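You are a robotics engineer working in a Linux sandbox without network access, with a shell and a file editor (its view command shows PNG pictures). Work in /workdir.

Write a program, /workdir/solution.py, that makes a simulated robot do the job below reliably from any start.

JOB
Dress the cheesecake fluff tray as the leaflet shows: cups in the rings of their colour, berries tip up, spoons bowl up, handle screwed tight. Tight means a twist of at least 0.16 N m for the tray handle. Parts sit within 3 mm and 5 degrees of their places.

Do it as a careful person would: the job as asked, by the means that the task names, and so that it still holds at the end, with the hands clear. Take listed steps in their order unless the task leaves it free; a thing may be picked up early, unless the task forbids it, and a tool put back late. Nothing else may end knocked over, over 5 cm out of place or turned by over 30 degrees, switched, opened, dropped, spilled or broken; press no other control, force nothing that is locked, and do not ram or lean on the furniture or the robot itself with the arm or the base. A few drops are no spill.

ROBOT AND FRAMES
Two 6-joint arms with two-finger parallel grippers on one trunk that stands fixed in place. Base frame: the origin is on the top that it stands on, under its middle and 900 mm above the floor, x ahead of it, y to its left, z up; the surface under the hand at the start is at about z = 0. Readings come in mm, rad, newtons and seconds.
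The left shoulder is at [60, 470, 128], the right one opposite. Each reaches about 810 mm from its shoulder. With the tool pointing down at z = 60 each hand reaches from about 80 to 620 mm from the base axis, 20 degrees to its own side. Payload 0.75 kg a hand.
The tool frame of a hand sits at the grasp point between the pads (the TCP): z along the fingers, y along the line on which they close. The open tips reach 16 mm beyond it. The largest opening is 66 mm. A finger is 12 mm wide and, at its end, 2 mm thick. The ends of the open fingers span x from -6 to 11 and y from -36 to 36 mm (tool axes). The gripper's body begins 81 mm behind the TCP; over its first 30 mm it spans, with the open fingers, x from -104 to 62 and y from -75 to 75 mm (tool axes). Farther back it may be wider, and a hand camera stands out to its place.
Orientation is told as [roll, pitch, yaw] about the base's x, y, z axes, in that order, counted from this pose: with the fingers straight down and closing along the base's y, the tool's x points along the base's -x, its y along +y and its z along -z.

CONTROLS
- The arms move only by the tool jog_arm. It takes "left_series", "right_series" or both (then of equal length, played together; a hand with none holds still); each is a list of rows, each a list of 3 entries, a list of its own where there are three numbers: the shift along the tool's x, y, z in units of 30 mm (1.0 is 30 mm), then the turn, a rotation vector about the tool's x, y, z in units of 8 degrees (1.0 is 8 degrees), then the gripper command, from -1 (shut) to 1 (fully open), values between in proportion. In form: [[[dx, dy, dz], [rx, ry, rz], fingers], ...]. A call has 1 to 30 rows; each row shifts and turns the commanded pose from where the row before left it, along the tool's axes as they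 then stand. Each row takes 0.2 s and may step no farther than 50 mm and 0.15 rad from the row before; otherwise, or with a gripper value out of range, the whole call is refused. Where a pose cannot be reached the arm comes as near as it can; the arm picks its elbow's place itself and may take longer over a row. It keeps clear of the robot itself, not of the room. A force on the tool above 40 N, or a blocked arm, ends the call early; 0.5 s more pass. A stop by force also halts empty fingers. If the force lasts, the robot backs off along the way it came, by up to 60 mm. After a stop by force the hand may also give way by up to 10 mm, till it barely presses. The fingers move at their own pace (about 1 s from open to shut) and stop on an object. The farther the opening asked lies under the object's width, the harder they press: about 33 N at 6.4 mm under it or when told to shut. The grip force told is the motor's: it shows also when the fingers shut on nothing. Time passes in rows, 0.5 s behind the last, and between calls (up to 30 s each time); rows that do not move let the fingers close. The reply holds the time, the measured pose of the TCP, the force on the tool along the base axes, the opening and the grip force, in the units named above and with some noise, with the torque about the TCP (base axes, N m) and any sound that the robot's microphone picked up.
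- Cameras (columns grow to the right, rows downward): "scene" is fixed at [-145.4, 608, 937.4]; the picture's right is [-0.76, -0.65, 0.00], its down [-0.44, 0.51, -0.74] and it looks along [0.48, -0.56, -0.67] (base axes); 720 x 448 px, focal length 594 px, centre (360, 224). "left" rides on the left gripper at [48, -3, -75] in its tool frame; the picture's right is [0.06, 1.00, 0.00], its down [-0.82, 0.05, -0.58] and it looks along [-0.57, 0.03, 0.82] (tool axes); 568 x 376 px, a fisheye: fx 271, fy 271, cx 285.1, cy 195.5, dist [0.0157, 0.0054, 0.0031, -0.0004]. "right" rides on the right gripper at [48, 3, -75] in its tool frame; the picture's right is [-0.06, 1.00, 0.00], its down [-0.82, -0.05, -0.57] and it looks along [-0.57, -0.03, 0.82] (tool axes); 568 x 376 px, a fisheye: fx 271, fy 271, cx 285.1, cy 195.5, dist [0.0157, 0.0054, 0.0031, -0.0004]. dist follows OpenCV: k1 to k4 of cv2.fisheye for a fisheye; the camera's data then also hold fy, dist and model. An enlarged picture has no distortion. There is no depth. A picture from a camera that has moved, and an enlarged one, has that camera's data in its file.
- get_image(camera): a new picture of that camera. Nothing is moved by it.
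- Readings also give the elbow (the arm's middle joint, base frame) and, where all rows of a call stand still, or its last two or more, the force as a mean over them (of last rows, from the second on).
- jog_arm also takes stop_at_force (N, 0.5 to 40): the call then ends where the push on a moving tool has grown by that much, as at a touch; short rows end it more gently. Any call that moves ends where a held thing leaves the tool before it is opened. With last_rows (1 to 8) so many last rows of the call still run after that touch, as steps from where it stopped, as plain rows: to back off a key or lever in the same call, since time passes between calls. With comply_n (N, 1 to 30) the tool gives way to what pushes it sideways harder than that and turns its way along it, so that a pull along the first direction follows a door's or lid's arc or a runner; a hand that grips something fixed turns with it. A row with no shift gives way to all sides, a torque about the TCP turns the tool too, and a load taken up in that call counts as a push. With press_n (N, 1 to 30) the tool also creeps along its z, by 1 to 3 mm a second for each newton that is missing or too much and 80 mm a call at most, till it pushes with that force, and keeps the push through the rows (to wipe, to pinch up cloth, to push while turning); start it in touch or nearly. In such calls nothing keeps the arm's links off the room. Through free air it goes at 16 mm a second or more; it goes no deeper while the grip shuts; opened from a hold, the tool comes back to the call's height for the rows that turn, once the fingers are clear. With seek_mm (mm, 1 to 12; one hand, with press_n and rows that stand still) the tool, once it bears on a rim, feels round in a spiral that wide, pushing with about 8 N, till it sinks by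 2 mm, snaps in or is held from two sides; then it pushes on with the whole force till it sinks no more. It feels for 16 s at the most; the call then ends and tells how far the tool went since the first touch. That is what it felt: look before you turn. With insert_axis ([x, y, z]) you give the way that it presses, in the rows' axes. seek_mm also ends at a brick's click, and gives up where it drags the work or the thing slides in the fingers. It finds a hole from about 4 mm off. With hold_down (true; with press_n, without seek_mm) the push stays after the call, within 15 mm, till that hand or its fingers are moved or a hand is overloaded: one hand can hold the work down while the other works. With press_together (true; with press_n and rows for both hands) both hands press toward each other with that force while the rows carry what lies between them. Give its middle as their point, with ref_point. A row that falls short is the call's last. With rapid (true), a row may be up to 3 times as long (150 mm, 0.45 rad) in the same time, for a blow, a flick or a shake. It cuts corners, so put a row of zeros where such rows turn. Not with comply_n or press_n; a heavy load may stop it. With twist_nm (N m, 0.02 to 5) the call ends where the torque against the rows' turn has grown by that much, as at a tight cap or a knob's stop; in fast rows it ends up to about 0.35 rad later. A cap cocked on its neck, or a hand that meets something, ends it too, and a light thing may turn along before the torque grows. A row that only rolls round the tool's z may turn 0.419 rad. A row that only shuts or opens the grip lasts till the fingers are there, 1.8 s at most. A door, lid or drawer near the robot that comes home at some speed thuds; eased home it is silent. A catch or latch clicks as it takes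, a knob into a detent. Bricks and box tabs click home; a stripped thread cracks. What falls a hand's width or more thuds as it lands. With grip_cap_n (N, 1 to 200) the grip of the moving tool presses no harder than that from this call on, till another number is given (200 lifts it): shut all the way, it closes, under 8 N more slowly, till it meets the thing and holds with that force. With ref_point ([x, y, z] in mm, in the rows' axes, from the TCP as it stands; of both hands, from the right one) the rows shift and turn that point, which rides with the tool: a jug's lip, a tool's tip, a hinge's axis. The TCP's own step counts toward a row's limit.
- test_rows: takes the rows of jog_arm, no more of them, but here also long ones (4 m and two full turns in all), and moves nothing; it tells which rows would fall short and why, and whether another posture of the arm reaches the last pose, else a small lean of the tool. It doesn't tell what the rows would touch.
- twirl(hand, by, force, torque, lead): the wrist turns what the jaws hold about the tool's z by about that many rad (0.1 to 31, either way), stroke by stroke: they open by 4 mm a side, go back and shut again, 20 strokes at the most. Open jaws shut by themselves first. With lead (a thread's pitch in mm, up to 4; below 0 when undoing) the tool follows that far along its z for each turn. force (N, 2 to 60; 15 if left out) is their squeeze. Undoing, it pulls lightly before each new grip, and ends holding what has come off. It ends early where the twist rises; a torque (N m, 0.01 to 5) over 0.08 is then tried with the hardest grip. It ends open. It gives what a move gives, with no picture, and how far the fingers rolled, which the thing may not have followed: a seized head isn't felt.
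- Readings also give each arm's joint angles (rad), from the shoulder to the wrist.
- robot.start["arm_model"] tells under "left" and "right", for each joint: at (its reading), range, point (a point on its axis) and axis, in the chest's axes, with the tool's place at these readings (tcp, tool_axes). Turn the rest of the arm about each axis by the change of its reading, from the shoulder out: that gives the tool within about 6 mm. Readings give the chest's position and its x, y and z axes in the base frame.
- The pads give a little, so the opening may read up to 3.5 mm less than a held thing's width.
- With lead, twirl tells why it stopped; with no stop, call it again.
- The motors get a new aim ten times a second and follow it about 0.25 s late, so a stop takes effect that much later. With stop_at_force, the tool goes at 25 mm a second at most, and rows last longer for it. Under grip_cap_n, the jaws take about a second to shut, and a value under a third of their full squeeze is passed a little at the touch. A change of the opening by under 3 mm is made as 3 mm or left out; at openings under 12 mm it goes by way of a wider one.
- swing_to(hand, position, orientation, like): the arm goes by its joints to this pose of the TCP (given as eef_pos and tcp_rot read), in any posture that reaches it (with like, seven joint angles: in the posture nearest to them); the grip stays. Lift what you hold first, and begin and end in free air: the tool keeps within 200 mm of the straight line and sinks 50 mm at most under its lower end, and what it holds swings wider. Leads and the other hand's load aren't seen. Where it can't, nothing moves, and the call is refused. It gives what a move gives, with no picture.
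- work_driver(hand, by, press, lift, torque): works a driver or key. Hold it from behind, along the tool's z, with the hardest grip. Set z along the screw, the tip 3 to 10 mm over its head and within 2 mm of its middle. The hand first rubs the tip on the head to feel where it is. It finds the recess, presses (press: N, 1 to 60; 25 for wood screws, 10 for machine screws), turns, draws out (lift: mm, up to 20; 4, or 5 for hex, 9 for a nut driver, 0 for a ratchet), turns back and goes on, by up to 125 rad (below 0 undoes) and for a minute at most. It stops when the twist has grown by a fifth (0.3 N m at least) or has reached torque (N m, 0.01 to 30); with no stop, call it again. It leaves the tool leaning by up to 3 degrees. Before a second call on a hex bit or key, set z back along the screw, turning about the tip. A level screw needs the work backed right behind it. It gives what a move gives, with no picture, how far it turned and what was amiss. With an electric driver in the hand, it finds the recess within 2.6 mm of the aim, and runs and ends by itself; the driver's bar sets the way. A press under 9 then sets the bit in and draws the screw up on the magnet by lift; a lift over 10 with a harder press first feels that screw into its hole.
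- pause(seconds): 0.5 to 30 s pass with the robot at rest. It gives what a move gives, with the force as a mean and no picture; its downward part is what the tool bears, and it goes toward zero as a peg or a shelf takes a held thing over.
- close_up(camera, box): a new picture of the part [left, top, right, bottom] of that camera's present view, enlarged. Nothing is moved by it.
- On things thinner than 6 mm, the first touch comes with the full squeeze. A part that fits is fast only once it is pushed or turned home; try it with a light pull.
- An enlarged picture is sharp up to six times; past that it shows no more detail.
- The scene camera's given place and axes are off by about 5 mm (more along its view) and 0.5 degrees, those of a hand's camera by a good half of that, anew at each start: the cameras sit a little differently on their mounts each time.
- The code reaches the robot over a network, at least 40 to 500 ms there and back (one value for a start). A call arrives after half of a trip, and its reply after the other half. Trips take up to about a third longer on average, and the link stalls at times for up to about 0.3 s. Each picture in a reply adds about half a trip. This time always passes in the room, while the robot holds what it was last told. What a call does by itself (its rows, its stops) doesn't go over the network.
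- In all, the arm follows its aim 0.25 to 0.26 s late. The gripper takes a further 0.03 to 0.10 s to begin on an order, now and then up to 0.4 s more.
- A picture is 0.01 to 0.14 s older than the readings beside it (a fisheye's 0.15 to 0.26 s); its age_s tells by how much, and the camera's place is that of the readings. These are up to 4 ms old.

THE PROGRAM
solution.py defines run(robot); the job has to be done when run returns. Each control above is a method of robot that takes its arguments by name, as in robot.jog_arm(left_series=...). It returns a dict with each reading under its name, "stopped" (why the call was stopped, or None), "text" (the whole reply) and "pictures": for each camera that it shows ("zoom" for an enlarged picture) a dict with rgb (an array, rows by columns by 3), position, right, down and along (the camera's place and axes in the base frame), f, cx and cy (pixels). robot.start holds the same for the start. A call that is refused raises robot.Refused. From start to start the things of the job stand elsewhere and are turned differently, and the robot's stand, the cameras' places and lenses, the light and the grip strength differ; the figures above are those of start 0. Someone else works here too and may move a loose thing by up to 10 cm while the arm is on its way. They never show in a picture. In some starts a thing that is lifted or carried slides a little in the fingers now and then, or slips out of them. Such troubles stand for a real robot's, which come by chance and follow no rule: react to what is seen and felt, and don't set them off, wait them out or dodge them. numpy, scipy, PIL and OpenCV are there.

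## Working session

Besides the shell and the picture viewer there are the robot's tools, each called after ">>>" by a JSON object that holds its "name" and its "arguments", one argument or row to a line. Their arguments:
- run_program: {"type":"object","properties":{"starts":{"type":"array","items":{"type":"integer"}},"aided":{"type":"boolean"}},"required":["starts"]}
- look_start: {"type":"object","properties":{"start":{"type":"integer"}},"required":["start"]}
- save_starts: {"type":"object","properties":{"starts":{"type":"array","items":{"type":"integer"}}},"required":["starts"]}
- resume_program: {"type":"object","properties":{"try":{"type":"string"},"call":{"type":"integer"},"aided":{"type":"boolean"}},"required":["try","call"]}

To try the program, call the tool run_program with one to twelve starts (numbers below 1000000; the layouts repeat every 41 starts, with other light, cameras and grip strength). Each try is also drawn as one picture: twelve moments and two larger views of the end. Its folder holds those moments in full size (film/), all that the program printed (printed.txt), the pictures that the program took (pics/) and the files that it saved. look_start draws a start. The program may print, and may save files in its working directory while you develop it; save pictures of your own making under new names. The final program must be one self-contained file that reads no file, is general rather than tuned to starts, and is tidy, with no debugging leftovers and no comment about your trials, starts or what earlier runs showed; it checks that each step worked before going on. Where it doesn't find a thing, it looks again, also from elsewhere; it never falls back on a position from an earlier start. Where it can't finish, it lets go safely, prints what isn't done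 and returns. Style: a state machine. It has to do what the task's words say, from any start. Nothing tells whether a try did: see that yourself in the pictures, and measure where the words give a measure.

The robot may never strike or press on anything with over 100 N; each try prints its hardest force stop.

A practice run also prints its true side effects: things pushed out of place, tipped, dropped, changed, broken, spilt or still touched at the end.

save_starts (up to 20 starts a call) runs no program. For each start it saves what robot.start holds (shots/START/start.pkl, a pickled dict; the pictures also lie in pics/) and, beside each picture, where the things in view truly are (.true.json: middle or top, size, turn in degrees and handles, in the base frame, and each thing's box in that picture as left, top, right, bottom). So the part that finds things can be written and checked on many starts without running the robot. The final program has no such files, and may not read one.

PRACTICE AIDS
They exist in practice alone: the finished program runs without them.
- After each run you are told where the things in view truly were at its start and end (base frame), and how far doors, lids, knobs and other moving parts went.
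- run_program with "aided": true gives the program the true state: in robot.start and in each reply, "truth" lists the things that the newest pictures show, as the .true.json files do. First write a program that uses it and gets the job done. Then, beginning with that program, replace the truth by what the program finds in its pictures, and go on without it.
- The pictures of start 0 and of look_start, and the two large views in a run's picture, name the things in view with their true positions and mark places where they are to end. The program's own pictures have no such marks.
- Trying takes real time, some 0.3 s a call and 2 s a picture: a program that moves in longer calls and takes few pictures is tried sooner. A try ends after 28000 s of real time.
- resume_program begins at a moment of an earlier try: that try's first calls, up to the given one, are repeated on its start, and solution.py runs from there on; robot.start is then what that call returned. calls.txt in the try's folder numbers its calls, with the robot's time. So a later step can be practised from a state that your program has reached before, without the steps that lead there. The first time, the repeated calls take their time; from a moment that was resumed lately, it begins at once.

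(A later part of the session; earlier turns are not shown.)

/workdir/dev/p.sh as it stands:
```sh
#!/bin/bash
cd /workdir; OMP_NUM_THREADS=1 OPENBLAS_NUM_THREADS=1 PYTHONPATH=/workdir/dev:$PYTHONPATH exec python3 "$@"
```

```bash
cd /workdir; sed -n 270,562p src/70_job.py
```

```text
    def can_carry(self, arm, grasp, goal):
        """Whether a part that is to be turned up, or to go to the end of the arm's reach, can be got to its goal."""
        part = self.part
        put, lifted = shifted(goal, UP * part.over) @ grasp, arm.reach(shifted(part.pose, UP * part.lift) @ grasp)
        if arm.chain.strain(put) < 0.95 and not part.tipped or not lifted:
            return bool(lifted)
        spheres = np.vstack([hand_spheres(part.widths[1]), carried(invert(grasp), part.spheres())])
        farther = shifted(put, 4 * unit(put[:3, 3] - arm.chain.shoulder))
        return bool(self.table.room(part).route(arm, lifted[0], farther, spheres))

    def seated_goals(self, arm, grasp):
        """(penalty, pose) for the part in its seat."""
        part = self.part
        poses = [spun(part.pose, turn) for turn in ((0, np.pi) if part.shape.flat else part.azimuths)]
        return [(0.0, self.table.seated(self.seat, pose)) for pose in poses]

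    def standing_goals(self, arm, grasp):
        """(penalty, pose) for the part standing at a free place, leaning no more than it will right itself from."""
        shape = self.part.shape
        axis = -grasp[:3, 1] * np.sign(grasp[2, 0])
        return [(0.5 * (angle + rank), shape.resting(rot(UP * turn) @ rot(axis * np.radians(angle)), place))
                for rank, place in enumerate(self.table.free_places(self.part, arm))
                for turn in Part.azimuths[::2] for angle in (0, 7, 13, 19)]

    def lying_goals(self, arm, grasp):
        """(penalty, pose) for the part as it lies now, but where and so turned that it can be taken to be stood up."""
        part, table, room, seat = self.part, self.table, self.table.room(self.part), self.seat
        for taker in (arm, self.other(arm)):
            regrasps = [regrasp for regrasp in part.regrasps() if part.stands_alone or not seat
                        or self.best_goal(taker, regrasp, seat, self.seated_goals(taker, regrasp)) is not None]
            poses = [part.shape.resting(rot(UP * turn) @ part.pose[:3, :3], place)
                     for place in table.free_places(part, arm, taker) * bool(regrasps) for turn in Part.azimuths[::2]]
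            poses = [pose for pose in poses if table.on_board(part.shape.corners(pose), 20).all()
                     and room.along([shifted(pose, UP * (25 if part.shape.flat else 15))], part.spheres()) > 8]
            choices = [(0.0, pose @ regrasp, pose) for regrasp in regrasps for pose in poses]
            good = list(islice(room.postures(taker, choices, part.opening, part.way_in), 60))
            if good:
                return [(0.2 * rank, pose) for rank, (_, _, pose) in enumerate(good)]
        return []

    def best_goal(self, arm, grasp, seat, goals):
        """The goal that suits the hand best, or None."""
        part = self.part
        room = self.table.room(part, seat and seat.rests_on and seat.rests_on.part)
        puts = room.postures(arm, [(penalty, goal @ grasp, goal) for penalty, goal in goals], part.opening,
                             lambda tool: [shifted(tool, UP * part.over)] + part.way_in(tool))
        return next((goal for _, _, goal in puts), None)

    # ---- one part after the other

    def glance(self):
        """Looks down on the part on the way to it, to see that it and the things round it are where they were."""
        point = self.part.middle
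        views = self.watch(self.by_distance(point)[0], point, [(0, 16, 280)])
        return self.approach if self.roll_call(views) else self.choose

    def roll_call(self, views, *without):
        """Notes which loose parts the pictures ought to show and do not. Tells whether all were there."""
        table, missing = self.table, []
        for part in table.parts:
            near = [view for view in views if np.linalg.norm(view.eye - part.middle) < 360]
            if near and not (part.lost or part.seat or part.stand or part in without):
                pivot, doubt = frame(part.middle), covariance([3, 3, 1], 0.01)
                seen, score, shown = observe(near, [(part.shape, part.pose)], pivot, doubt, table.solids(part))
                if shown > 0.7 and score < 0.7 * part.sure:
                    missing.append(part)
                elif score > part.sure and span(seen[:3, 3], part.middle) > 4:
                    part.pose = shifted(part.pose, (seen[:3, 3] - part.middle) * [1, 1, 0])
        for part in missing:
            self.lose(part)
        return not missing

    def approach(self):
        """Brings the open hand near the part and sees exactly where it stands."""
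        part, table, due = self.part, self.table, self.seat
        for arm, grasp, seat, goal in islice(self.plans(), 6):
            self.call_in(arm)
            if abs(arm.opening - part.opening) > 2:
                arm.set_opening(part.opening)
            if self.try_go(arm, part.way_in(part.pose @ grasp)[0]):
                part.arm, self.grasp, self.seat, self.goal = arm, grasp, seat, goal
                break
        else:
            self.barred |= {(seat, part) for seat in table.seats if seat is due or part.tipped and part.stands_alone}
            self.errands = []
            stuck = all((seat, part) in self.barred for seat in table.seats if table.is_open(seat, part))
            return self.make_room if due and stuck and not part.seat else self.choose
        part.attempts += 1
        if due and due.offset is not None:
            return self.grip
        view = self.picture_of(part.pose)
        if not self.sight_part(view):
            self.lose(part)
        if not self.roll_call([view], part) or part.lost:
            return self.choose
        way = part.way_in(part.pose @ self.grasp)
        return self.grip if table.room(part).along(way, hand_spheres(part.opening)) > -1 else self.choose

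    def sight_part(self, view):
        """Corrects the part's pose by a picture from the hand that hovers over it. Tells whether that shows it."""
        part, table, pose = self.part, self.table, self.part.pose
        others, doubt = table.solids(part), covariance([2.5, 2.5, 1.3], [0.01, 0.01, 0])
        if part.seat:
            seen = self.sight_seat(part.seat, part.arm.look())
            pose, doubt = seen @ pose, covariance([2.0, 2.0, 0.5], [0.01, 0.01, 0])
            if part.stand:
                part.pose = pose
                return True
        elif part.tipped:
            doubt = covariance(2.0, [0.03, 0.03, 0.07])
        stands = [stand for stand in table.stands if span(stand[1][:3, 3], pose[:3, 3]) < 6 and not part.tipped]
        if stands:
            others = [solid for solid in others if span(solid[1][:3, 3], pose[:3, 3]) > 6]
        pivot = frame(apply(pose, UP * part.waist * part.tipped))
        fit = Fit(view, [(part.shape, pose)] + stands, pivot, doubt, others)
        if fit.score > part.sure:
            pose = fit.pose @ invert(pivot) @ pose
            part.pose = frame(pose[:3, 3], part.pose[:3, :3]) if lean(pose) < np.radians(4) else pose
        return fit.score > part.sure

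    def picture_of(self, pose):
        """A picture from the working hand of the part at this pose."""
        arm = self.part.arm
        return arm.look() if isinstance(self.part, Cup) else arm.look_at(self.part.shape.corners(pose), 45)

    def sight_seat(self, seat, view, insist=False):
        """The move from where a seat is believed to where the working hand's camera sees it."""
        part, table = self.part, self.table
        spot = table.spot(seat)
        held = [(part.shape, part.pose if self.held is None else view.hand @ self.held)]
        seen = table.sight_tray(view, spot, part, held=held)
        if seen is None and insist:
            raise TrayMoved("the tray is not where it was")
        seen = np.eye(4) if seen is None else seen
        if seat.kind is Spoon:
            sleeve = frame(apply(seen, spot - UP * 0.5))
            others = [(shape, seen @ pose) for shape, pose in table.things(part)] + held
            view = part.arm.look_at(apply(sleeve, UP * SLEEVE.height))
            fit = Fit(view, [(SLEEVE, sleeve)], sleeve, covariance([0.8, 0.8, 0.2], 0.001), others)
            if fit.score > 0.4:
                seen = fit.pose @ invert(sleeve) @ seen
        return seen

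    def grip(self):
        """Takes the part and lifts it; by very little if it only has to be shifted in its seat."""
        part, arm = self.part, self.part.arm
        grasp, self.engaged = part.pose @ self.grasp, True
        arm.move(*part.way_in(grasp)[1:], stride=12)
        arm.settle(grasp, within=(0.7, 0.7, 1.2))
        if part.tipped and part.shape.flat:
            arm.move(shifted(grasp, -UP * 6), stride=3, free=False)
        arm.set_opening(0, part.force)
        held = invert(arm.pose) @ part.pose
        self.held = shifted(held, [0, -apply(held @ self.grasp, PINCH)[1], 0])
        slight = self.seat and self.seat.offset is not None
        if part.seat:
            part.seat.vacate()
        if not part.widths[0] < arm.opening < part.widths[1]:
            self.held = None
            self.lose(part)
            raise Trouble("the fingers did not close on the %s" % part.name)
        self.errands = [other for other in self.errands if other is not part]
        if slight:
            return self.touch_down
        arm.move(arm.aimed(shifted(grasp, UP * part.lift)), stride=10)
        return self.carry

    def holds(self):
        return self.held is not None and self.part.arm.opening > self.part.widths[0] / 2

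    def check_hold(self):
        if not self.holds():
            raise Trouble("the fingers do not hold the %s" % self.part.name)

    def carry(self):
        """Brings the part over its goal and aims it there, from high and again from low."""
        part, arm = self.part, self.part.arm
        self.check_hold()
        if not self.try_go(arm, shifted(self.goal, UP * part.over) @ invert(self.held)):
            return self.set_aside if self.seat else self.let_go
        if not self.seat:
            self.hold_at(part.over, (0.8, 0.8, 3.0))
            return self.let_go
        if not self.aim() and part.stands_alone:
            print("The %s is not in the fingers as it was taken." % part.name)
            return self.set_aside
        self.hold_at(part.low, (1.2, 1.2, 3.0))
        self.aim()
        return self.lower

    def aim(self):
        """Sees how the part sits in the fingers and where its seat lies. Tells whether the part was made out."""
        part, arm, seat = self.part, self.part.arm, self.seat
        self.check_hold()
        view = self.picture_of(arm.pose @ self.held)
        pose, pinch = view.hand @ self.held, frame(apply(view.hand, PINCH))
        doubt = covariance(*part.slide, rot(UP * bearing(facing(view.hand))))
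        fits = (Fit(view, [(part.shape, pose)], pinch, doubt * growth ** 2, self.table.solids(part))
                for growth in (1.0, 2.5))
        fit = next((fit for fit in fits if fit.score > part.sure), None)
        if fit:
            self.held = invert(view.hand) @ fit.pose @ invert(pinch) @ pose
        if isinstance(part, Spoon):
            end = arm.look_at(apply(view.hand, self.held[:3, 3]))
            tilt = 5.0 if seat.blocked else 0.9
            self.held = invert(end.hand) @ true_spoon(end, end.hand @ self.held, apply(end.hand, PINCH), tilt)
        seen = self.sight_seat(seat, view if isinstance(part, Cup) else arm.look(), not self.tray_confirmed)
        aside = part.probe * (0, 1, -1, 2, -2)[seat.blocked % 5] * facing(view.hand)
        self.goal = frame(apply(seen, self.table.spot(seat)) + seat.bias + aside, self.goal[:3, :3])
        return fit is not None

    def hold_at(self, height, within):
        """Brings the part's foot to rest at a height over its goal."""
        arm, foot = self.part.arm, self.held[:3, 3]
        target = shifted(self.goal, UP * height) @ invert(self.held)
        if np.linalg.norm(arm.miss(target, foot) / within) > 1:
            arm.move(arm.aimed(target, foot), stride=12)
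            arm.settle(target, foot, within)

    def sink_to(self, height):
        """Lowers the part slowly toward a height over its goal. Tells how far above that it stays."""
        arm, foot = self.part.arm, self.held[:3, 3]
        target = shifted(self.goal, UP * height) @ invert(self.held)
        arm.move(arm.aimed(target, foot), stride=4.5, free=False)
        return arm.miss(target, foot)[2]

    def lower(self):
        """Lowers the part into its seat, and makes sure that it goes in. The hand follows where a sleeve leads it."""
        part = self.part
        self.hold_at(part.low, (0.6, 0.6, 2.5))
        for height in part.descent:
            if self.sink_to(height) > part.lag:
                self.seat.blocked += 1
                raise Trouble("the %s does not go into its seat" % part.name)
            if part.stand:
                self.goal = shifted(self.goal, (part.arm.pose @ self.held - self.goal)[:3, 3] * [0.6, 0.6, 0])
        return self.touch_down

    def touch_down(self):
        """Trues the part up just over its place and sets it down; a berry again if the hand drifts on the way."""
        part, arm, foot = self.part, self.part.arm, self.held[:3, 3]
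        put = shifted(self.goal, UP * part.descent[-1]) @ invert(self.held)
        for _ in range(3 if isinstance(part, Berry) else 1):
            arm.settle(put, foot, (0.5, 0.9, 2.5) if part.stand else (0.7, 0.7, 1.8), tries=4, free=False)
            for height in part.depth - (np.arange(4) * 3 if part.stand else np.arange(3) * 1.5):
                short = self.sink_to(height)
                if short > 1.6 if part.stand else height + short < 1.5:
                    break
            if span(apply(arm.pose, foot), self.goal[:3, 3]) < 0.9:
                break
        if part.stand:
            arm.move(shifted(arm.pose, -UP * 0.3), free=False)
        return self.release

    def release(self):
        part, seat = self.part, self.seat
        self.check_hold()
        part.pose = self.table.seated(seat, self.goal)
        seat.take(part)
        seat.put = invert(self.table.tray) @ part.arm.pose @ self.held, invert(self.held)
        self.unseen.add(type(part))
        self.strokes *= seat.kind is not Handle
        self.open_and_withdraw()
        return self.check

    def open_and_withdraw(self):
        part, arm = self.part, self.part.arm
        self.held, self.engaged = None, False
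        self.barred.clear()
        arm.set_opening(part.opening)
        arm.move(*part.way_in(arm.pose)[1::-1], stride=12)

    def check(self):
        """Looks whether the part sits as it should; if not it is taken up again."""
        part, seat = self.part, self.seat
        wide = part.arm.look()
        view = wide if isinstance(part, Cup) else self.picture_of(part.pose)
        score, _ = self.judge(seat, [view.moved(invert(self.sight_seat(seat, wide)))], bool(part.stand))
        if score < part.sure or isinstance(part, Berry) and not seat.done:
            self.lose(part)
        self.tray_confirmed = False
        return self.choose

    def judge(self, seat, views, closely):
        """Notes whether pictures in the tray's frame show a seat's part well placed.

        Gives the score of its fit and how much of it the pictures should show.
        """
        part, table = seat.part, self.table
        place, others = table.seated(seat, part.pose), table.solids(part)
        pose = likeliest(views, part.shape, part.rests(place), others, 1.2)
        pose, score, shown = observe(views, [(part.shape, pose)], pose, covariance(*part.play), others, (0.4, 0.001))
```

>>> {"name": "run_program", "arguments": {
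  "starts": [41,48,52,82,85,87,90,94],
  "aided": true
}}

```text
start 41: the program ran to its end; ended at 1541 s after 989 calls; force stops 0; side effects: none; picture: runs/028_start41/film.png
truly, at the start (base frame, mm): round serving tray middle [325.0, -10.0, 87.0], turned -90.0 degrees; vanilla fluff cup middle [430.0, 310.0, 98.0], turned -90.0 degrees; strawberry fluff cup middle [335.0, 205.0, 98.0], turned -90.0 degrees; cocoa fluff cup middle [240.0, 310.0, 98.0], turned -90.0 degrees; vanilla fluff cup middle [240.0, 205.0, 98.0], turned -90.0 degrees; strawberry fluff cup middle [335.0, 310.0, 98.0], turned -90.0 degrees; cocoa fluff cup middle [430.0, 205.0, 98.0], turned -90.0 degrees; tasting spoon middle [435.0, -194.0, 116.0], turned -90.0 degrees; tasting spoon middle [435.0, -228.0, 116.0], turned -90.0 degrees; tasting spoon middle [435.0, -262.0, 116.0], turned -90.0 degrees; tasting spoon middle [435.0, -296.0, 116.0], turned -90.0 degrees; tasting spoon middle [435.0, -330.0, 116.0], turned -90.0 degrees; tasting spoon middle [435.0, -364.0, 116.0], turned -90.0 degrees; garnish berry middle [345.0, -211.0, 81.0], turned -90.0 degrees; garnish berry middle [345.0, -272.0, 81.0], turned -20.0 degrees; garnish berry middle [345.0, -334.0, 81.0], turned 50.0 degrees
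truly, at the end (base frame, mm): round serving tray middle [324.0, -11.0, 87.0], turned -90.0 degrees; vanilla fluff cup middle [325.0, 68.0, 107.0], turned -141.0 degrees; strawberry fluff cup middle [256.0, 29.0, 107.0], turned -120.0 degrees; cocoa fluff cup middle [255.0, -51.0, 107.0], turned -110.0 degrees; vanilla fluff cup middle [324.0, -92.0, 107.0], turned -71.0 degrees; strawberry fluff cup middle [393.0, -52.0, 107.0], turned -120.0 degrees; cocoa fluff cup middle [394.0, 28.0, 107.0], turned -100.0 degrees; tasting spoon middle [272.0, -99.0, 134.0], turned -91.0 degrees; tasting spoon middle [375.0, -100.0, 134.0], turned -91.0 degrees; tasting spoon middle [220.0, -8.0, 134.0], turned -89.0 degrees; tasting spoon middle [428.0, -10.0, 134.0], turned -92.0 degrees; tasting spoon middle [273.0, 82.0, 134.0], turned -91.0 degrees; tasting spoon middle [377.0, 80.0, 134.0], turned -91.0 degrees; garnish berry middle [323.0, -92.0, 150.0], turned -122.0 degrees; garnish berry middle [254.0, -51.0, 150.0], turned 51.0 degrees; garnish berry middle [255.0, 29.0, 150.0], turned 70.0 degrees
[96] The cup is not where it should be.
[642] The berry sits 2.1 mm off.
[644] The berry sits 1.9 mm off.
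[651] The berry sits 3.4 mm off.
[902] The spoon sits 0.6 mm off.
[989] The tray is dressed.
[989] wall 1856 cpu 246 {'start': (1, 0), 'jog_arm': (637, 1060), 'get_image': (176, 202), 'close_up': (176, 198)}

start 48: the program ran to its end; ended at 1676 s after 1038 calls; force stops 0; side effects: none; picture: runs/028_start48/film.png
truly, at the start (base frame, mm): round serving tray middle [325.0, 40.0, 87.0], turned -90.0 degrees; vanilla fluff cup middle [430.0, 360.0, 98.0], turned -90.0 degrees; strawberry fluff cup middle [335.0, 255.0, 98.0], turned -90.0 degrees; cocoa fluff cup middle [240.0, 360.0, 98.0], turned -90.0 degrees; vanilla fluff cup middle [240.0, 255.0, 98.0], turned -90.0 degrees; strawberry fluff cup middle [335.0, 360.0, 98.0], turned -90.0 degrees; cocoa fluff cup middle [430.0, 255.0, 98.0], turned -90.0 degrees; tasting spoon middle [435.0, -144.0, 116.0], turned -90.0 degrees; tasting spoon middle [435.0, -178.0, 116.0], turned -90.0 degrees; tasting spoon middle [435.0, -212.0, 116.0], turned -90.0 degrees; tasting spoon middle [435.0, -246.0, 116.0], turned -90.0 degrees; tasting spoon middle [435.0, -280.0, 116.0], turned -90.0 degrees; tasting spoon middle [435.0, -314.0, 116.0], turned -90.0 degrees; garnish berry middle [345.0, -161.0, 81.0], turned -90.0 degrees; garnish berry middle [346.0, -222.0, 81.0], turned -20.0 degrees; garnish berry middle [345.0, -284.0, 81.0], turned 50.0 degrees
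truly, at the end (base frame, mm): round serving tray middle [325.0, 41.0, 87.0], turned -90.0 degrees; vanilla fluff cup middle [325.0, 121.0, 107.0], turned -120.0 degrees; strawberry fluff cup middle [256.0, 82.0, 107.0], turned -100.0 degrees; cocoa fluff cup middle [394.0, 81.0, 107.0], turned -109.0 degrees; vanilla fluff cup middle [325.0, -39.0, 107.0], turned -89.0 degrees; strawberry fluff cup middle [394.0, 1.0, 107.0], turned -120.0 degrees; cocoa fluff cup middle [255.0, 2.0, 107.0], turned -130.0 degrees; tasting spoon middle [273.0, -46.0, 134.0], turned -92.0 degrees; tasting spoon middle [378.0, -50.0, 134.0], turned -92.0 degrees; tasting spoon middle [221.0, 43.0, 134.0], turned -91.0 degrees; tasting spoon middle [429.0, 43.0, 134.0], turned -89.0 degrees; tasting spoon middle [273.0, 134.0, 134.0], turned -91.0 degrees; tasting spoon middle [377.0, 134.0, 134.0], turned -91.0 degrees; garnish berry middle [325.0, -38.0, 150.0], turned -131.0 degrees; garnish berry middle [394.0, 2.0, 150.0], turned 2.0 degrees; garnish berry middle [256.0, 84.0, 150.0], turned 69.0 degrees
[307] The spoon sits 2.3 mm off.
[412] The spoon sits 3.6 mm off.
[442] The spoon sits 5.4 mm off.
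[717] The berry sits 3.3 mm off.
[720] The berry sits 2.8 mm off.
[724] The berry sits 1.8 mm off.
[728] The berry sits 2.7 mm off.
[1038] The tray is dressed.
[1038] wall 1962 cpu 223 {'start': (1, 0), 'jog_arm': (670, 1143), 'get_image': (192, 227), 'close_up': (176, 214)}

start 52: the program ran to its end; ended at 1571 s after 1262 calls; force stops 0; side effects: none; picture: runs/028_start52/film.png
truly, at the start (base frame, mm): round serving tray middle [325.0, 40.0, 87.0], turned -90.0 degrees; vanilla fluff cup middle [430.0, 360.0, 98.0], turned -90.0 degrees; strawberry fluff cup middle [335.0, 255.0, 98.0], turned -90.0 degrees; cocoa fluff cup middle [240.0, 360.0, 98.0], turned -90.0 degrees; vanilla fluff cup middle [240.0, 255.0, 98.0], turned -90.0 degrees; strawberry fluff cup middle [335.0, 360.0, 98.0], turned -90.0 degrees; cocoa fluff cup middle [430.0, 255.0, 98.0], turned -90.0 degrees; tasting spoon middle [435.0, -144.0, 116.0], turned -90.0 degrees; tasting spoon middle [435.0, -178.0, 116.0], turned -90.0 degrees; tasting spoon middle [435.0, -212.0, 116.0], turned -90.0 degrees; tasting spoon middle [435.0, -246.0, 116.0], turned -90.0 degrees; tasting spoon middle [435.0, -280.0, 116.0], turned -90.0 degrees; tasting spoon middle [435.0, -314.0, 116.0], turned -90.0 degrees; garnish berry middle [345.0, -161.0, 81.0], turned -90.0 degrees; garnish berry middle [346.0, -222.0, 81.0], turned -20.0 degrees; garnish berry middle [345.0, -284.0, 81.0], turned 50.0 degrees
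truly, at the end (base frame, mm): round serving tray middle [326.0, 41.0, 87.0], turned -90.0 degrees; vanilla fluff cup middle [326.0, 120.0, 107.0], turned -120.0 degrees; strawberry fluff cup middle [256.0, 80.0, 107.0], turned -100.0 degrees; cocoa fluff cup middle [394.0, 81.0, 107.0], turned -110.0 degrees; vanilla fluff cup middle [324.0, -40.0, 107.0], turned -90.0 degrees; strawberry fluff cup middle [395.0, 0.0, 107.0], turned -120.0 degrees; cocoa fluff cup middle [256.0, 0.0, 107.0], turned -130.0 degrees; tasting spoon middle [273.0, -47.0, 134.0], turned -90.0 degrees; tasting spoon middle [377.0, -47.0, 134.0], turned -91.0 degrees; tasting spoon middle [222.0, 43.0, 134.0], turned -91.0 degrees; tasting spoon middle [430.0, 42.0, 134.0], turned -90.0 degrees; tasting spoon middle [274.0, 132.0, 134.0], turned -92.0 degrees; tasting spoon middle [378.0, 133.0, 134.0], turned -91.0 degrees; garnish berry middle [324.0, -40.0, 150.0], turned -137.0 degrees; garnish berry middle [395.0, 0.0, 150.0], turned -1.0 degrees; garnish berry middle [256.0, 82.0, 150.0], turned 71.0 degrees
[418] The spoon sits 3.5 mm off.
[470] The spoon sits 2.9 mm off.
[675] In lower: the berry does not go into its seat.
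[789] The berry is not where it should be.
[876] The berry sits 1.6 mm off.
[883] The berry sits 1.5 mm off.
[886] The berry sits 1.9 mm off.
[1262] The tray is dressed.
[1262] wall 2151 cpu 225 {'start': (1, 0), 'jog_arm': (646, 1094), 'get_image': (377, 411), 'close_up': (239, 265)}

start 82: the program ran to its end; ended at 1372 s after 970 calls; force stops 0; side effects: none; picture: runs/028_start82/film.png
truly, at the start (base frame, mm): round serving tray middle [325.0, -10.0, 87.0], turned -90.0 degrees; vanilla fluff cup middle [430.0, 310.0, 98.0], turned -90.0 degrees; strawberry fluff cup middle [335.0, 205.0, 98.0], turned -90.0 degrees; cocoa fluff cup middle [240.0, 310.0, 98.0], turned -90.0 degrees; vanilla fluff cup middle [240.0, 205.0, 98.0], turned -90.0 degrees; strawberry fluff cup middle [335.0, 310.0, 98.0], turned -90.0 degrees; cocoa fluff cup middle [430.0, 205.0, 98.0], turned -90.0 degrees; tasting spoon middle [435.0, -194.0, 116.0], turned -90.0 degrees; tasting spoon middle [435.0, -228.0, 116.0], turned -90.0 degrees; tasting spoon middle [435.0, -262.0, 116.0], turned -90.0 degrees; tasting spoon middle [435.0, -296.0, 116.0], turned -90.0 degrees; tasting spoon middle [435.0, -330.0, 116.0], turned -90.0 degrees; tasting spoon middle [435.0, -364.0, 116.0], turned -90.0 degrees; garnish berry middle [345.0, -210.0, 81.0], turned -90.0 degrees; garnish berry middle [346.0, -272.0, 81.0], turned -20.0 degrees; garnish berry middle [345.0, -333.0, 81.0], turned 50.0 degrees
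truly, at the end (base frame, mm): round serving tray middle [326.0, -8.0, 87.0], turned -90.0 degrees; vanilla fluff cup middle [326.0, 72.0, 107.0], turned -139.0 degrees; strawberry fluff cup middle [258.0, 31.0, 107.0], turned -121.0 degrees; cocoa fluff cup middle [257.0, -49.0, 107.0], turned -110.0 degrees; vanilla fluff cup middle [326.0, -88.0, 107.0], turned -90.0 degrees; strawberry fluff cup middle [395.0, -49.0, 107.0], turned -131.0 degrees; cocoa fluff cup middle [395.0, 31.0, 107.0], turned -100.0 degrees; tasting spoon middle [274.0, -97.0, 134.0], turned -90.0 degrees; tasting spoon middle [377.0, -99.0, 134.0], turned -91.0 degrees; tasting spoon middle [222.0, -6.0, 134.0], turned -90.0 degrees; tasting spoon middle [431.0, -7.0, 134.0], turned -91.0 degrees; tasting spoon middle [275.0, 84.0, 134.0], turned -91.0 degrees; tasting spoon middle [379.0, 84.0, 134.0], turned -91.0 degrees; garnish berry middle [326.0, -88.0, 150.0], turned -120.0 degrees; garnish berry middle [255.0, -49.0, 150.0], turned 51.0 degrees; garnish berry middle [257.0, 31.0, 150.0], turned 70.0 degrees
[440] The spoon sits 4.1 mm off.
[698] The berry sits 2.3 mm off.
[702] The berry sits 2.9 mm off.
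[970] The tray is dressed.
[970] wall 1826 cpu 218 {'start': (1, 0), 'jog_arm': (580, 1016), 'get_image': (220, 242), 'close_up': (170, 191)}

start 85: the program ran to its end; ended at 1761 s after 978 calls; force stops 0; side effects: none; picture: runs/028_start85/film.png
truly, at the start (base frame, mm): round serving tray middle [325.0, -10.0, 87.0], turned -90.0 degrees; vanilla fluff cup middle [430.0, 310.0, 98.0], turned -90.0 degrees; strawberry fluff cup middle [335.0, 205.0, 98.0], turned -90.0 degrees; cocoa fluff cup middle [240.0, 310.0, 98.0], turned -90.0 degrees; vanilla fluff cup middle [240.0, 205.0, 98.0], turned -90.0 degrees; strawberry fluff cup middle [335.0, 310.0, 98.0], turned -90.0 degrees; cocoa fluff cup middle [430.0, 205.0, 98.0], turned -90.0 degrees; tasting spoon middle [435.0, -194.0, 116.0], turned -90.0 degrees; tasting spoon middle [435.0, -228.0, 116.0], turned -90.0 degrees; tasting spoon middle [435.0, -262.0, 116.0], turned -90.0 degrees; tasting spoon middle [435.0, -296.0, 116.0], turned -90.0 degrees; tasting spoon middle [435.0, -330.0, 116.0], turned -90.0 degrees; garnish berry middle [345.0, -211.0, 81.0], turned -90.0 degrees; garnish berry middle [345.0, -272.0, 81.0], turned -20.0 degrees; garnish berry middle [345.0, -334.0, 81.0], turned 50.0 degrees; garnish berry middle [282.0, -210.0, 81.0], turned 120.0 degrees
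truly, at the end (base frame, mm): round serving tray middle [324.0, -10.0, 87.0], turned -90.0 degrees; vanilla fluff cup middle [324.0, 69.0, 107.0], turned -140.0 degrees; strawberry fluff cup middle [255.0, 29.0, 107.0], turned -121.0 degrees; cocoa fluff cup middle [255.0, -50.0, 107.0], turned -111.0 degrees; vanilla fluff cup middle [323.0, -91.0, 107.0], turned -90.0 degrees; strawberry fluff cup middle [392.0, -51.0, 107.0], turned -130.0 degrees; cocoa fluff cup middle [393.0, 29.0, 107.0], turned -100.0 degrees; tasting spoon middle [272.0, -98.0, 134.0], turned -90.0 degrees; tasting spoon middle [376.0, -98.0, 134.0], turned -91.0 degrees; tasting spoon middle [220.0, -8.0, 134.0], turned -91.0 degrees; tasting spoon middle [428.0, -8.0, 134.0], turned -90.0 degrees; tasting spoon middle [272.0, 82.0, 134.0], turned -89.0 degrees; tasting spoon middle [376.0, 82.0, 134.0], turned -90.0 degrees; garnish berry middle [323.0, -90.0, 150.0], turned -121.0 degrees; garnish berry middle [254.0, -50.0, 150.0], turned 50.0 degrees; garnish berry middle [255.0, 30.0, 150.0], turned 71.0 degrees
[225] In lower: the spoon does not go into its seat.
[238] In lower: the spoon does not go into its seat.
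[597] The berry sits 1.5 mm off.
[599] The berry sits 1.6 mm off.
[601] The berry sits 2.3 mm off.
[604] The berry sits 3.0 mm off.
[606] The berry sits 2.0 mm off.
[720] The berry sits 1.6 mm off.
[722] The berry sits 2.1 mm off.
[727] The berry sits 3.6 mm off.
[978] The tray is dressed.
[978] wall 2071 cpu 228 {'start': (1, 0), 'jog_arm': (594, 1194), 'get_image': (201, 259), 'close_up': (183, 242)}

start 87: the program ran to its end; ended at 1796 s after 942 calls; force stops 0; side effects: none; picture: runs/028_start87/film.png
truly, at the start (base frame, mm): round serving tray middle [325.0, -10.0, 87.0], turned -90.0 degrees; vanilla fluff cup middle [430.0, 310.0, 98.0], turned -90.0 degrees; strawberry fluff cup middle [335.0, 205.0, 98.0], turned -90.0 degrees; cocoa fluff cup middle [240.0, 310.0, 98.0], turned -90.0 degrees; vanilla fluff cup middle [240.0, 205.0, 98.0], turned -90.0 degrees; strawberry fluff cup middle [335.0, 310.0, 98.0], turned -90.0 degrees; cocoa fluff cup middle [430.0, 205.0, 98.0], turned -90.0 degrees; tasting spoon middle [435.0, -194.0, 116.0], turned -90.0 degrees; tasting spoon middle [435.0, -228.0, 116.0], turned -90.0 degrees; tasting spoon middle [435.0, -262.0, 116.0], turned -90.0 degrees; tasting spoon middle [435.0, -296.0, 116.0], turned -90.0 degrees; tasting spoon middle [435.0, -330.0, 116.0], turned -90.0 degrees; tasting spoon middle [435.0, -364.0, 116.0], turned -90.0 degrees; garnish berry middle [345.0, -211.0, 81.0], turned -90.0 degrees; garnish berry middle [345.0, -272.0, 81.0], turned -20.0 degrees; garnish berry middle [345.0, -334.0, 81.0], turned 50.0 degrees
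truly, at the end (base frame, mm): round serving tray middle [326.0, -9.0, 87.0], turned -90.0 degrees; vanilla fluff cup middle [327.0, 71.0, 107.0], turned -141.0 degrees; strawberry fluff cup middle [257.0, 30.0, 107.0], turned -121.0 degrees; cocoa fluff cup middle [257.0, -50.0, 107.0], turned -110.0 degrees; vanilla fluff cup middle [326.0, -89.0, 107.0], turned -90.0 degrees; strawberry fluff cup middle [395.0, -48.0, 107.0], turned -128.0 degrees; cocoa fluff cup middle [396.0, 31.0, 107.0], turned -100.0 degrees; tasting spoon middle [274.0, -97.0, 134.0], turned -91.0 degrees; tasting spoon middle [378.0, -97.0, 134.0], turned -91.0 degrees; tasting spoon middle [222.0, -7.0, 134.0], turned -91.0 degrees; tasting spoon middle [429.0, -7.0, 134.0], turned -91.0 degrees; tasting spoon middle [274.0, 83.0, 134.0], turned -87.0 degrees; tasting spoon middle [378.0, 83.0, 134.0], turned -90.0 degrees; garnish berry middle [258.0, -49.0, 150.0], turned -21.0 degrees; garnish berry middle [327.0, -89.0, 150.0], turned -50.0 degrees; garnish berry middle [256.0, 31.0, 150.0], turned 69.0 degrees
[280] The spoon sits 4.2 mm off.
[696] The berry sits 4.4 mm off.
[703] The berry sits 2.8 mm off.
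[942] The tray is dressed.
[942] wall 2006 cpu 211 {'start': (1, 0), 'jog_arm': (577, 1132), 'get_image': (206, 281), 'close_up': (159, 227)}

start 90: the program ran to its end; ended at 1715 s after 1030 calls; force stops 0; side effects: none; picture: runs/028_start90/film.png
truly, at the start (base frame, mm): round serving tray middle [325.0, -10.0, 87.0], turned -90.0 degrees; vanilla fluff cup middle [430.0, 310.0, 98.0], turned -90.0 degrees; strawberry fluff cup middle [335.0, 205.0, 98.0], turned -90.0 degrees; cocoa fluff cup middle [240.0, 310.0, 98.0], turned -90.0 degrees; vanilla fluff cup middle [240.0, 205.0, 98.0], turned -90.0 degrees; strawberry fluff cup middle [335.0, 310.0, 98.0], turned -90.0 degrees; cocoa fluff cup middle [430.0, 205.0, 98.0], turned -90.0 degrees; tasting spoon middle [435.0, -194.0, 116.0], turned -90.0 degrees; tasting spoon middle [435.0, -228.0, 116.0], turned -90.0 degrees; tasting spoon middle [435.0, -262.0, 116.0], turned -90.0 degrees; tasting spoon middle [435.0, -296.0, 116.0], turned -90.0 degrees; tasting spoon middle [435.0, -330.0, 116.0], turned -90.0 degrees; tasting spoon middle [435.0, -364.0, 116.0], turned -90.0 degrees; garnish berry middle [345.0, -210.0, 81.0], turned -90.0 degrees; garnish berry middle [346.0, -272.0, 81.0], turned -20.0 degrees; garnish berry middle [345.0, -333.0, 81.0], turned 50.0 degrees
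truly, at the end (base frame, mm): round serving tray middle [324.0, -11.0, 87.0], turned -90.0 degrees; vanilla fluff cup middle [325.0, 69.0, 107.0], turned -140.0 degrees; strawberry fluff cup middle [256.0, 29.0, 107.0], turned -120.0 degrees; cocoa fluff cup middle [255.0, -52.0, 107.0], turned -121.0 degrees; vanilla fluff cup middle [324.0, -92.0, 107.0], turned -100.0 degrees; strawberry fluff cup middle [393.0, -51.0, 107.0], turned -130.0 degrees; cocoa fluff cup middle [393.0, 29.0, 107.0], turned -110.0 degrees; tasting spoon middle [271.0, -102.0, 134.0], turned -91.0 degrees; tasting spoon middle [220.0, -8.0, 134.0], turned -89.0 degrees; tasting spoon middle [375.0, -99.0, 134.0], turned -90.0 degrees; tasting spoon middle [272.0, 79.0, 134.0], turned -92.0 degrees; tasting spoon middle [428.0, -9.0, 134.0], turned -90.0 degrees; tasting spoon middle [376.0, 81.0, 134.0], turned -90.0 degrees; garnish berry middle [324.0, -92.0, 150.0], turned -131.0 degrees; garnish berry middle [255.0, -51.0, 150.0], turned 49.0 degrees; garnish berry middle [392.0, -50.0, 150.0], turned 91.0 degrees
[425] The spoon sits 5.8 mm off.
[586] In carry: the right arm was stopped in row 1 (right hand): the held thing left the tool; the commanded pose is now the measured one.
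[724] The berry sits 2.7 mm off.
[727] The berry sits 1.7 mm off.
[729] The berry sits 4.0 mm off.
[731] The berry sits 2.0 mm off.
[1030] The tray is dressed.
[1030] wall 2055 cpu 222 {'start': (1, 0), 'jog_arm': (560, 1095), 'get_image': (290, 347), 'close_up': (180, 236)}

start 94: the program ran to its end; ended at 1453 s after 860 calls; force stops 0; side effects: none; picture: runs/028_start94/film.png
truly, at the start (base frame, mm): round serving tray middle [325.0, -10.0, 87.0], turned -90.0 degrees; vanilla fluff cup middle [430.0, 310.0, 98.0], turned -90.0 degrees; strawberry fluff cup middle [335.0, 205.0, 98.0], turned -90.0 degrees; cocoa fluff cup middle [240.0, 310.0, 98.0], turned -90.0 degrees; vanilla fluff cup middle [240.0, 205.0, 98.0], turned -90.0 degrees; strawberry fluff cup middle [335.0, 310.0, 98.0], turned -90.0 degrees; cocoa fluff cup middle [430.0, 205.0, 98.0], turned -90.0 degrees; tasting spoon middle [435.0, -194.0, 116.0], turned -90.0 degrees; tasting spoon middle [435.0, -228.0, 116.0], turned -90.0 degrees; tasting spoon middle [435.0, -262.0, 116.0], turned -90.0 degrees; tasting spoon middle [435.0, -296.0, 116.0], turned -90.0 degrees; tasting spoon middle [435.0, -330.0, 116.0], turned -90.0 degrees; tasting spoon middle [435.0, -364.0, 116.0], turned -90.0 degrees; garnish berry middle [345.0, -211.0, 81.0], turned -90.0 degrees; garnish berry middle [345.0, -272.0, 81.0], turned -20.0 degrees; garnish berry middle [345.0, -334.0, 81.0], turned 50.0 degrees
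truly, at the end (base frame, mm): round serving tray middle [324.0, -11.0, 87.0], turned -90.0 degrees; vanilla fluff cup middle [325.0, 69.0, 107.0], turned -140.0 degrees; strawberry fluff cup middle [256.0, 29.0, 107.0], turned -120.0 degrees; cocoa fluff cup middle [254.0, -50.0, 107.0], turned -111.0 degrees; vanilla fluff cup middle [324.0, -91.0, 107.0], turned -99.0 degrees; strawberry fluff cup middle [393.0, -52.0, 107.0], turned -125.0 degrees; cocoa fluff cup middle [393.0, 29.0, 107.0], turned -101.0 degrees; tasting spoon middle [272.0, -99.0, 134.0], turned -90.0 degrees; tasting spoon middle [376.0, -100.0, 134.0], turned -90.0 degrees; tasting spoon middle [220.0, -8.0, 134.0], turned -90.0 degrees; tasting spoon middle [428.0, -10.0, 134.0], turned -91.0 degrees; tasting spoon middle [272.0, 81.0, 134.0], turned -90.0 degrees; tasting spoon middle [376.0, 81.0, 134.0], turned -90.0 degrees; garnish berry middle [325.0, -90.0, 150.0], turned -121.0 degrees; garnish berry middle [253.0, -50.0, 150.0], turned 40.0 degrees; garnish berry middle [256.0, 29.0, 150.0], turned 70.0 degrees
[573] The berry sits 2.7 mm off.
[577] The berry sits 4.0 mm off.
[580] The berry sits 3.2 mm off.
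[582] The berry sits 2.4 mm off.
[584] The berry sits 3.0 mm off.
[860] The tray is dressed.
[860] wall 1810 cpu 209 {'start': (1, 0), 'jog_arm': (548, 1057), 'get_image': (167, 209), 'close_up': (145, 175)}
```

```bash
cd /workdir; cp -r src src_028; cat dev/endstat.py | head -60; bash dev/p.sh dev/endstat.py 028
```

```text
from snap import *
import glob
def last_truth(R):
    out=[]; tray=None
    for i in range(len(R.log)-1,0,-1):
        e=R.log[i]
        if e['name'] not in ('get_image','close_up'): continue
        for t in e['reply'].get('truth') or []:
            c=np.array(t['centre'])
            if 'tray' in t['name'] and 'serving' in t['name']:
                if tray is None: tray=dict(t,n=i)
                continue
            k=t['name'].split()[-1]
            if k not in('cup','berry','spoon','handle') : continue
            if not any(o['k']==k and span(o['c'],c)<22 for o in out): out.append(dict(t,k=k,c=c,n=i))
    return tray,out
if __name__=='__main__':
  for d in sorted(sum([glob.glob('/workdir/runs/%s*'%p) for p in sys.argv[1:]],[])):
    R=Run(os.path.basename(d)); tray,T=last_truth(R)
    if tray is None: continue
    P=frame([*tray['centre'][:2],DECK],rot(UP*np.radians(tray['yaw']+90)))
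    job=R.job(R.snaps[-1][0]); Tb=job.table.tray
    P=turned_like(frame(P[:3,3],P[:3,:3]@rot(UP*wrap(6*(bearing(Tb[:3,0])-bearing(P[:3,0])))/6*0)),Tb)
    k=round(wrap(bearing(Tb[:3,0])-bearing(P[:3,0]))/(np.pi/6)); P=P@frame([0,0,0],rot(UP*k*np.pi/6))
    print(R.name,'tray',tray['centre'],tray['yaw'],'last',len(R.log),tray['n'])
    s=''
    for w in WELLS:
        c=apply(P,w); cup=[t for t in T if t['k']=='cup' and span(t['c'],c)<15]; be=[t for t in T if t['k']=='berry' and span(t['c'],c)<15 and t['c'][2]>120]
        if cup and be:
            cup,be=cup[0],be[0]; s+='  cup(%+.0f,%+.0f) be(%+.0f,%+.0f|%d) %.1f/%.1f;'%(*(cup['c']-c)[:2],*(be['c']-c)[:2],be['tilt'],span(be['c'],c),span(be['c'],cup['c']))
    print(s)
    s=''
    for w in SLEEVES:
        c=apply(P,w); sp=[t for t in T if t['k']=='spoon' and span(t['c'],c)<15]
        if sp: s+=' sp(%+.0f,%+.0f|%d,%d)'%(*(sp[0]['c']-c)[:2],sp[0]['tilt'],sp[0]['yaw'])
    print(s)
028_start41 tray [324.0, -11.0, 87.0] -90.0 last 990 988
  cup(+1,-0) be(+0,-0|0) 0.3/1.0;  cup(+0,-0) be(-1,-0|0) 0.7/1.0;  cup(+0,-1) be(-1,-1|0) 1.4/1.0;
 sp(+1,+1|2,-91) sp(+1,+3|4,-91) sp(+0,+3|3,-89) sp(+0,+2|3,-91) sp(-1,+1|2,-91) sp(+0,+1|3,-92)
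028_start48 tray [325.0, 41.0, 87.0] -90.0 last 1039 1037
  cup(+0,+1) be(+0,+3|0) 3.0/2.0;  cup(+0,+0) be(+0,+1|0) 1.0/1.0;  cup(-0,+0) be(-0,+1|0) 1.0/1.0;
 sp(+0,+3|4,-91) sp(+0,+3|4,-91) sp(+0,+2|3,-91) sp(+0,+3|4,-92) sp(+1,-1|2,-92) sp(+0,+2|3,-89)
028_start52 tray [326.0, 41.0, 87.0] -90.0 last 1263 1261
  cup(-1,-1) be(-1,+1|0) 1.2/2.0;  cup(-2,-1) be(-2,-1|0) 2.2/0.0;  cup(-0,-1) be(-0,-1|0) 1.0/0.0;
 sp(+0,+2|3,-91) sp(+0,+1|2,-92) sp(+0,+2|3,-91) sp(-1,+2|3,-90) sp(-1,+2|4,-91) sp(+0,+1|3,-90)
028_start82 tray [326.0, -8.0, 87.0] -90.0 last 971 969
  cup(+1,-1) be(+0,-1|0) 1.0/1.0;  cup(+0,-1) be(-2,-1|0) 2.0/2.0;  cup(+0,+0) be(+0,+0|0) 0.0/0.0;
 sp(+1,+2|4,-91) sp(+1,+2|4,-91) sp(+0,+2|2,-90) sp(+0,+1|2,-90) sp(-1,-1|0,-91) sp(+1,+1|2,-91)
028_start85 tray [324.0, -10.0, 87.0] -90.0 last 979 977
  cup(+0,-1) be(+0,-0|0) 0.3/1.0;  cup(+0,-0) be(-1,-0|0) 0.7/1.0;  cup(-1,-1) be(-1,+0|0) 1.0/1.0;
 sp(+0,+2|4,-90) sp(+0,+2|4,-89) sp(+0,+2|3,-91) sp(+0,+2|3,-90) sp(+0,+2|4,-91) sp(+0,+2|3,-90)
028_start87 tray [326.0, -9.0, 87.0] -90.0 last 943 941
  cup(+0,-1) be(-1,-0|0) 0.7/1.4;  cup(+0,-1) be(+1,-0|0) 1.3/1.4;  cup(+0,+0) be(+1,+0|0) 1.0/1.0;
 sp(+0,+2|3,-90) sp(+0,+2|4,-87) sp(+0,+2|3,-91) sp(+0,+2|4,-91) sp(+0,+2|3,-91) sp(-1,+2|3,-91)
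028_start90 tray [324.0, -11.0, 87.0] -90.0 last 1031 1029
  cup(+0,-1) be(+0,-0|0) 0.3/1.0;  cup(+0,-1) be(+0,-1|0) 1.0/0.0;  cup(-0,+0) be(-1,+1|0) 1.6/1.4;
 sp(+0,+2|4,-90) sp(+0,-0|0,-92) sp(+0,+3|4,-89) sp(-1,-1|2,-91) sp(-1,+2|3,-90) sp(+0,+2|3,-90)
028_start94 tray [324.0, -11.0, 87.0] -90.0 last 861 859
  cup(+1,-0) be(+1,-0|0) 1.3/0.0;  cup(-1,+1) be(-2,+1|0) 2.0/1.0;  cup(+0,+0) be(+1,+1|0) 1.4/1.4;
 sp(+0,+2|3,-90) sp(+0,+2|2,-90) sp(+0,+3|4,-90) sp(+0,+2|4,-90) sp(+0,+1|2,-90) sp(+0,+1|2,-91)
```

```bash
cd /workdir; cat dev/tip2.py | head -60; cat dev/trace.py | head -80
```

```text
import sys,glob; from snap import *
rows=[]
for d in sorted(glob.glob('/workdir/runs/02[67]_start*')):
    r=Run(d.split('/')[-1]); names=[(n,x) for n,x,_ in r.snaps]
    for i,(n,x) in enumerate(names):
        if x!='lower': continue
        j=r.job(n,'lower')
        if not isinstance(j.part,Spoon): continue
        blocked=names[i+1][1]=='recover'; arm=j.part.arm; out=[]
        f=facing(arm.pose); s=np.cross(UP,f)
        for k in range(n+1,names[i+1][0]+1):
            arm.read(r.log[k]['reply']); m=(arm.pose@j.held)[:3,3]-j.goal[:3,3]
            out.append([m@f,m@s,m[2]])
        out=np.array(out); first=np.argmax(out[:,2]<30.5); 
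        aside=2*(0,1,-1,2,-2)[j.seat.blocked%5]
        rows.append((blocked,j.seat.blocked,out[first-1],out[first],j.seat.bias@f,np.degrees(np.arccos(-arm.pose[2,2])),j.goal[:2,3]-j.table.tray[:2,3],d[-11:],n,np.degrees((arm.pose@j.held)[:3,2]@f),arm.side))
for b in (True,False):
    R=[x for x in rows if x[0]==b and x[1]==0]
    print(b,len(R),'before',np.mean([x[2] for x in R],0),np.std([x[2] for x in R],0),'after',np.mean([x[3] for x in R],0),np.std([x[3] for x in R],0))
for x in rows:
    if x[0] or x[1]: print(x[7],x[8],'B' if x[0] else 'ok',x[1],x[2],x[3],'bias %.1f tilt %d'%(x[4],x[5]),x[6].round(),'lean %.1f'%x[9],x[10][0])
import collections
c=collections.Counter((tuple((x[6]/26).round().astype(int)),x[0]) for x in rows if x[1]==0); print(sorted(c.items()))
c=collections.Counter((int(np.sign(x[9])),x[0]) for x in rows if x[1]==0); print(sorted(c.items()))


# ---- development only: tracing
import pickle as _pickle, traceback as _tb, time as _time, io as _io
np.set_printoptions(precision=1, suppress=True, linewidth=220)
LOG = []; NOTES = []; SNAPS = []; T0 = _time.time()
def _store(rgb):
    rgb = np.ascontiguousarray(rgb, np.uint8)
    with open('rgb.bin', 'ab') as f: at = f.tell(); f.write(rgb.tobytes())
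    return at, rgb.shape
class Tap:
    def __init__(s, robot): s.robot = robot; s.Refused = robot.Refused; s.start = s.strip('start', {}, robot.start, _time.time())
    def strip(s, name, k, r, t):
        r = dict(r)
        if name not in ('get_image', 'close_up', 'start'): r['pictures'] = {}
        slim = dict(r, pictures={c: dict(p, rgb=_store(p['rgb'])) for c, p in r['pictures'].items()})
        LOG.append(dict(name=name, args=k, reply=slim, t0=t - T0, t1=_time.time() - T0, cpu=_time.process_time())); r = dict(r); r.pop('truth', None); return r
    def __getattr__(s, name):
        def call(**k): t = _time.time(); return s.strip(name, k, getattr(s.robot, name)(**k), t)
        return call
def note(*a):
    NOTES.append((len(LOG) - 1, ' '.join(str(np.round(x, 2)) if isinstance(x, (float, np.floating)) else str(x) for x in a)))
    with open('notes.txt', 'a') as f: f.write('%d %s\n' % NOTES[-1])
_print = print
def print(*a): note('>>', *a); _print('[%d]' % (len(LOG) - 1), *a)
def truth_near(name, p):
    for e in reversed(LOG):
        if e['name'] in ('get_image', 'close_up'):
            T = [t for t in e['reply'].get('truth') or [] if t['name'].endswith(name)]
            t = min(T, key=lambda t: np.linalg.norm(t['centre'] - p)) if T else None
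            return t if t and np.linalg.norm(t['centre'] - p) < 25 else None
FITS = []; _init = Fit.__init__
def _fit(s, view, parts, pose, doubt, others=()):
    _init(s, view, parts, pose, doubt, others)
    if STATE[0] not in ('survey', 'search'):
        o = s.outline(); FITS.append(dict(n=view.n, state=STATE[0], pixels=o.pixels, score=s.score))
        if STATE[0] != 'roll': note('   fit', len(parts), '%.2f/%.2f' % (s.score, s.shown), difference(s.pose, pose) * [1, 1, 1, 57, 57, 57])
Fit.__init__ = _fit; STATE = ['']
_view = Arm._view
def _v(s, picture):
    v = _view(s, picture); v.n = len(LOG) - 1
    p = list(LOG[-1]['reply']['pictures'].values())[0]; at, shape = p['rgb']
    with open('rgb.bin', 'r+b') as f: f.seek(at); f.write(np.clip(v.rgb + .5, 0, 255).astype(np.uint8).tobytes())
    LOG[-1]['view'] = dict(pose=v.pose, hand=v.hand, opening=v.opening, state=STATE[0], side=s.side, angles=v.angles); return v
Arm._view = _v
class _Snap(_pickle.Pickler):
    def persistent_id(s, o):
        if isinstance(o, Tap): return ('robot',)
        if isinstance(o, View): return ('view', getattr(o, 'n', None))
        if isinstance(o, (Shape, type)):
            for k, v in globals().items():
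                if v is o and not k.startswith('_'): return ('global', k)
        if isinstance(o, dict) and 'pictures' in o: return ('reply', {k: v for k, v in o.items() if k != 'pictures'})
    def reducer_override(s, o):
        if type(o).__module__ == __name__ and not isinstance(o, type): return object.__new__, (type(o),), o.__dict__
        return NotImplemented
def _snap(job, name):
    f = _io.BytesIO(); _Snap(f).dump(job); SNAPS.append((len(LOG) - 1, name, f.getvalue()))
def _wrap(name):
    f = getattr(Job, name)
    def g(job):
        STATE[0] = name; p = job.part; _snap(job, name); t = _time.process_time()
        note(name, p.name if p and name == 'approach' else '', p.pose[:3, 3] if p and name in ('approach', 'search') else '', '@%d' % (_time.time() - T0) if name in ('approach', 'finish', 'screw') else '')
        r = f(job); p = job.part; dt = _time.process_time() - t
        if dt > 4: note('   cpu', dt)
        if name == 'survey': note('   tray', job.table.tray[:3, 3], [s.flavour for s in job.table.seats[:6]], ' '.join('%s%s(%d,%d%s)' % (q.name[:2], (q.flavour or '')[:1].upper(), *q.pose[:2, 3], ',%d/%.1f' % (np.degrees(bearing(q.pose[:3, 0])), np.degrees(q.pose[1, 2])) if q.stand else '') for q in job.table.parts))
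        if name in ('grip',): note('   width', p.arm.opening, p.arm.reply[p.arm.side + '_grip_force'], 'tilt', np.degrees(np.arccos(-p.arm.pose[2, 2])))
        if name == 'touch_down' and job.held is not None: d = difference(p.arm.pose @ job.held, job.goal); note('   miss', d * [1, 1, 1, 57, 57, 57], p.arm.reply[p.arm.side + '_contact_force'])
        if name == 'swing_back': note('   ends', job.cone.ends[0], job.cone.ends[1] - job.cone.ends[0], p.arm.side, 'miss', p.arm.miss(job.cone(0)[0]))
        if name == 'stroke': note('   stroke', job.strokes, job.tight, 'miss', p.arm.miss(job.cone(1)[0]), TW); TW.clear()
        if name == 'make_room': note('   errands', [(e.name, e.middle.round()) for e in job.errands])
        if name == 'approach' and r.__name__ == 'grip' and (p.tipped or not job.seat): t = p.pose @ job.grasp; g = job.goal @ job.grasp; note('   plan', p.arm.side, 'tilt %d az %d -> tilt %d az %d' % tuple(np.degrees(x) for q in (t, g) for x in (np.arctan2(q[:3, 2] @ facing(q), -q[2, 2]), bearing(facing(q)))), job.goal[:3, 3], 'lean %d' % np.degrees(lean(job.goal)), job.seat)
        if name in ('check', 'search', 'approach'):
            t = truth_near(p.name, p.middle); note('   believed', p.middle, 'true', t and (t['centre'], t['yaw'], t['tilt']))
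        return r
    g.__name__ = name; setattr(Job, name, g)
for _n in 'survey glance approach grip carry lower touch_down release check screw search recover finish inspect set_aside let_go locate_tray make_room swing_back stroke view_berries'.split():
    if hasattr(Job, _n): _wrap(_n)
_judge = Job.judge
def _j(job, seat, views, closely):
```

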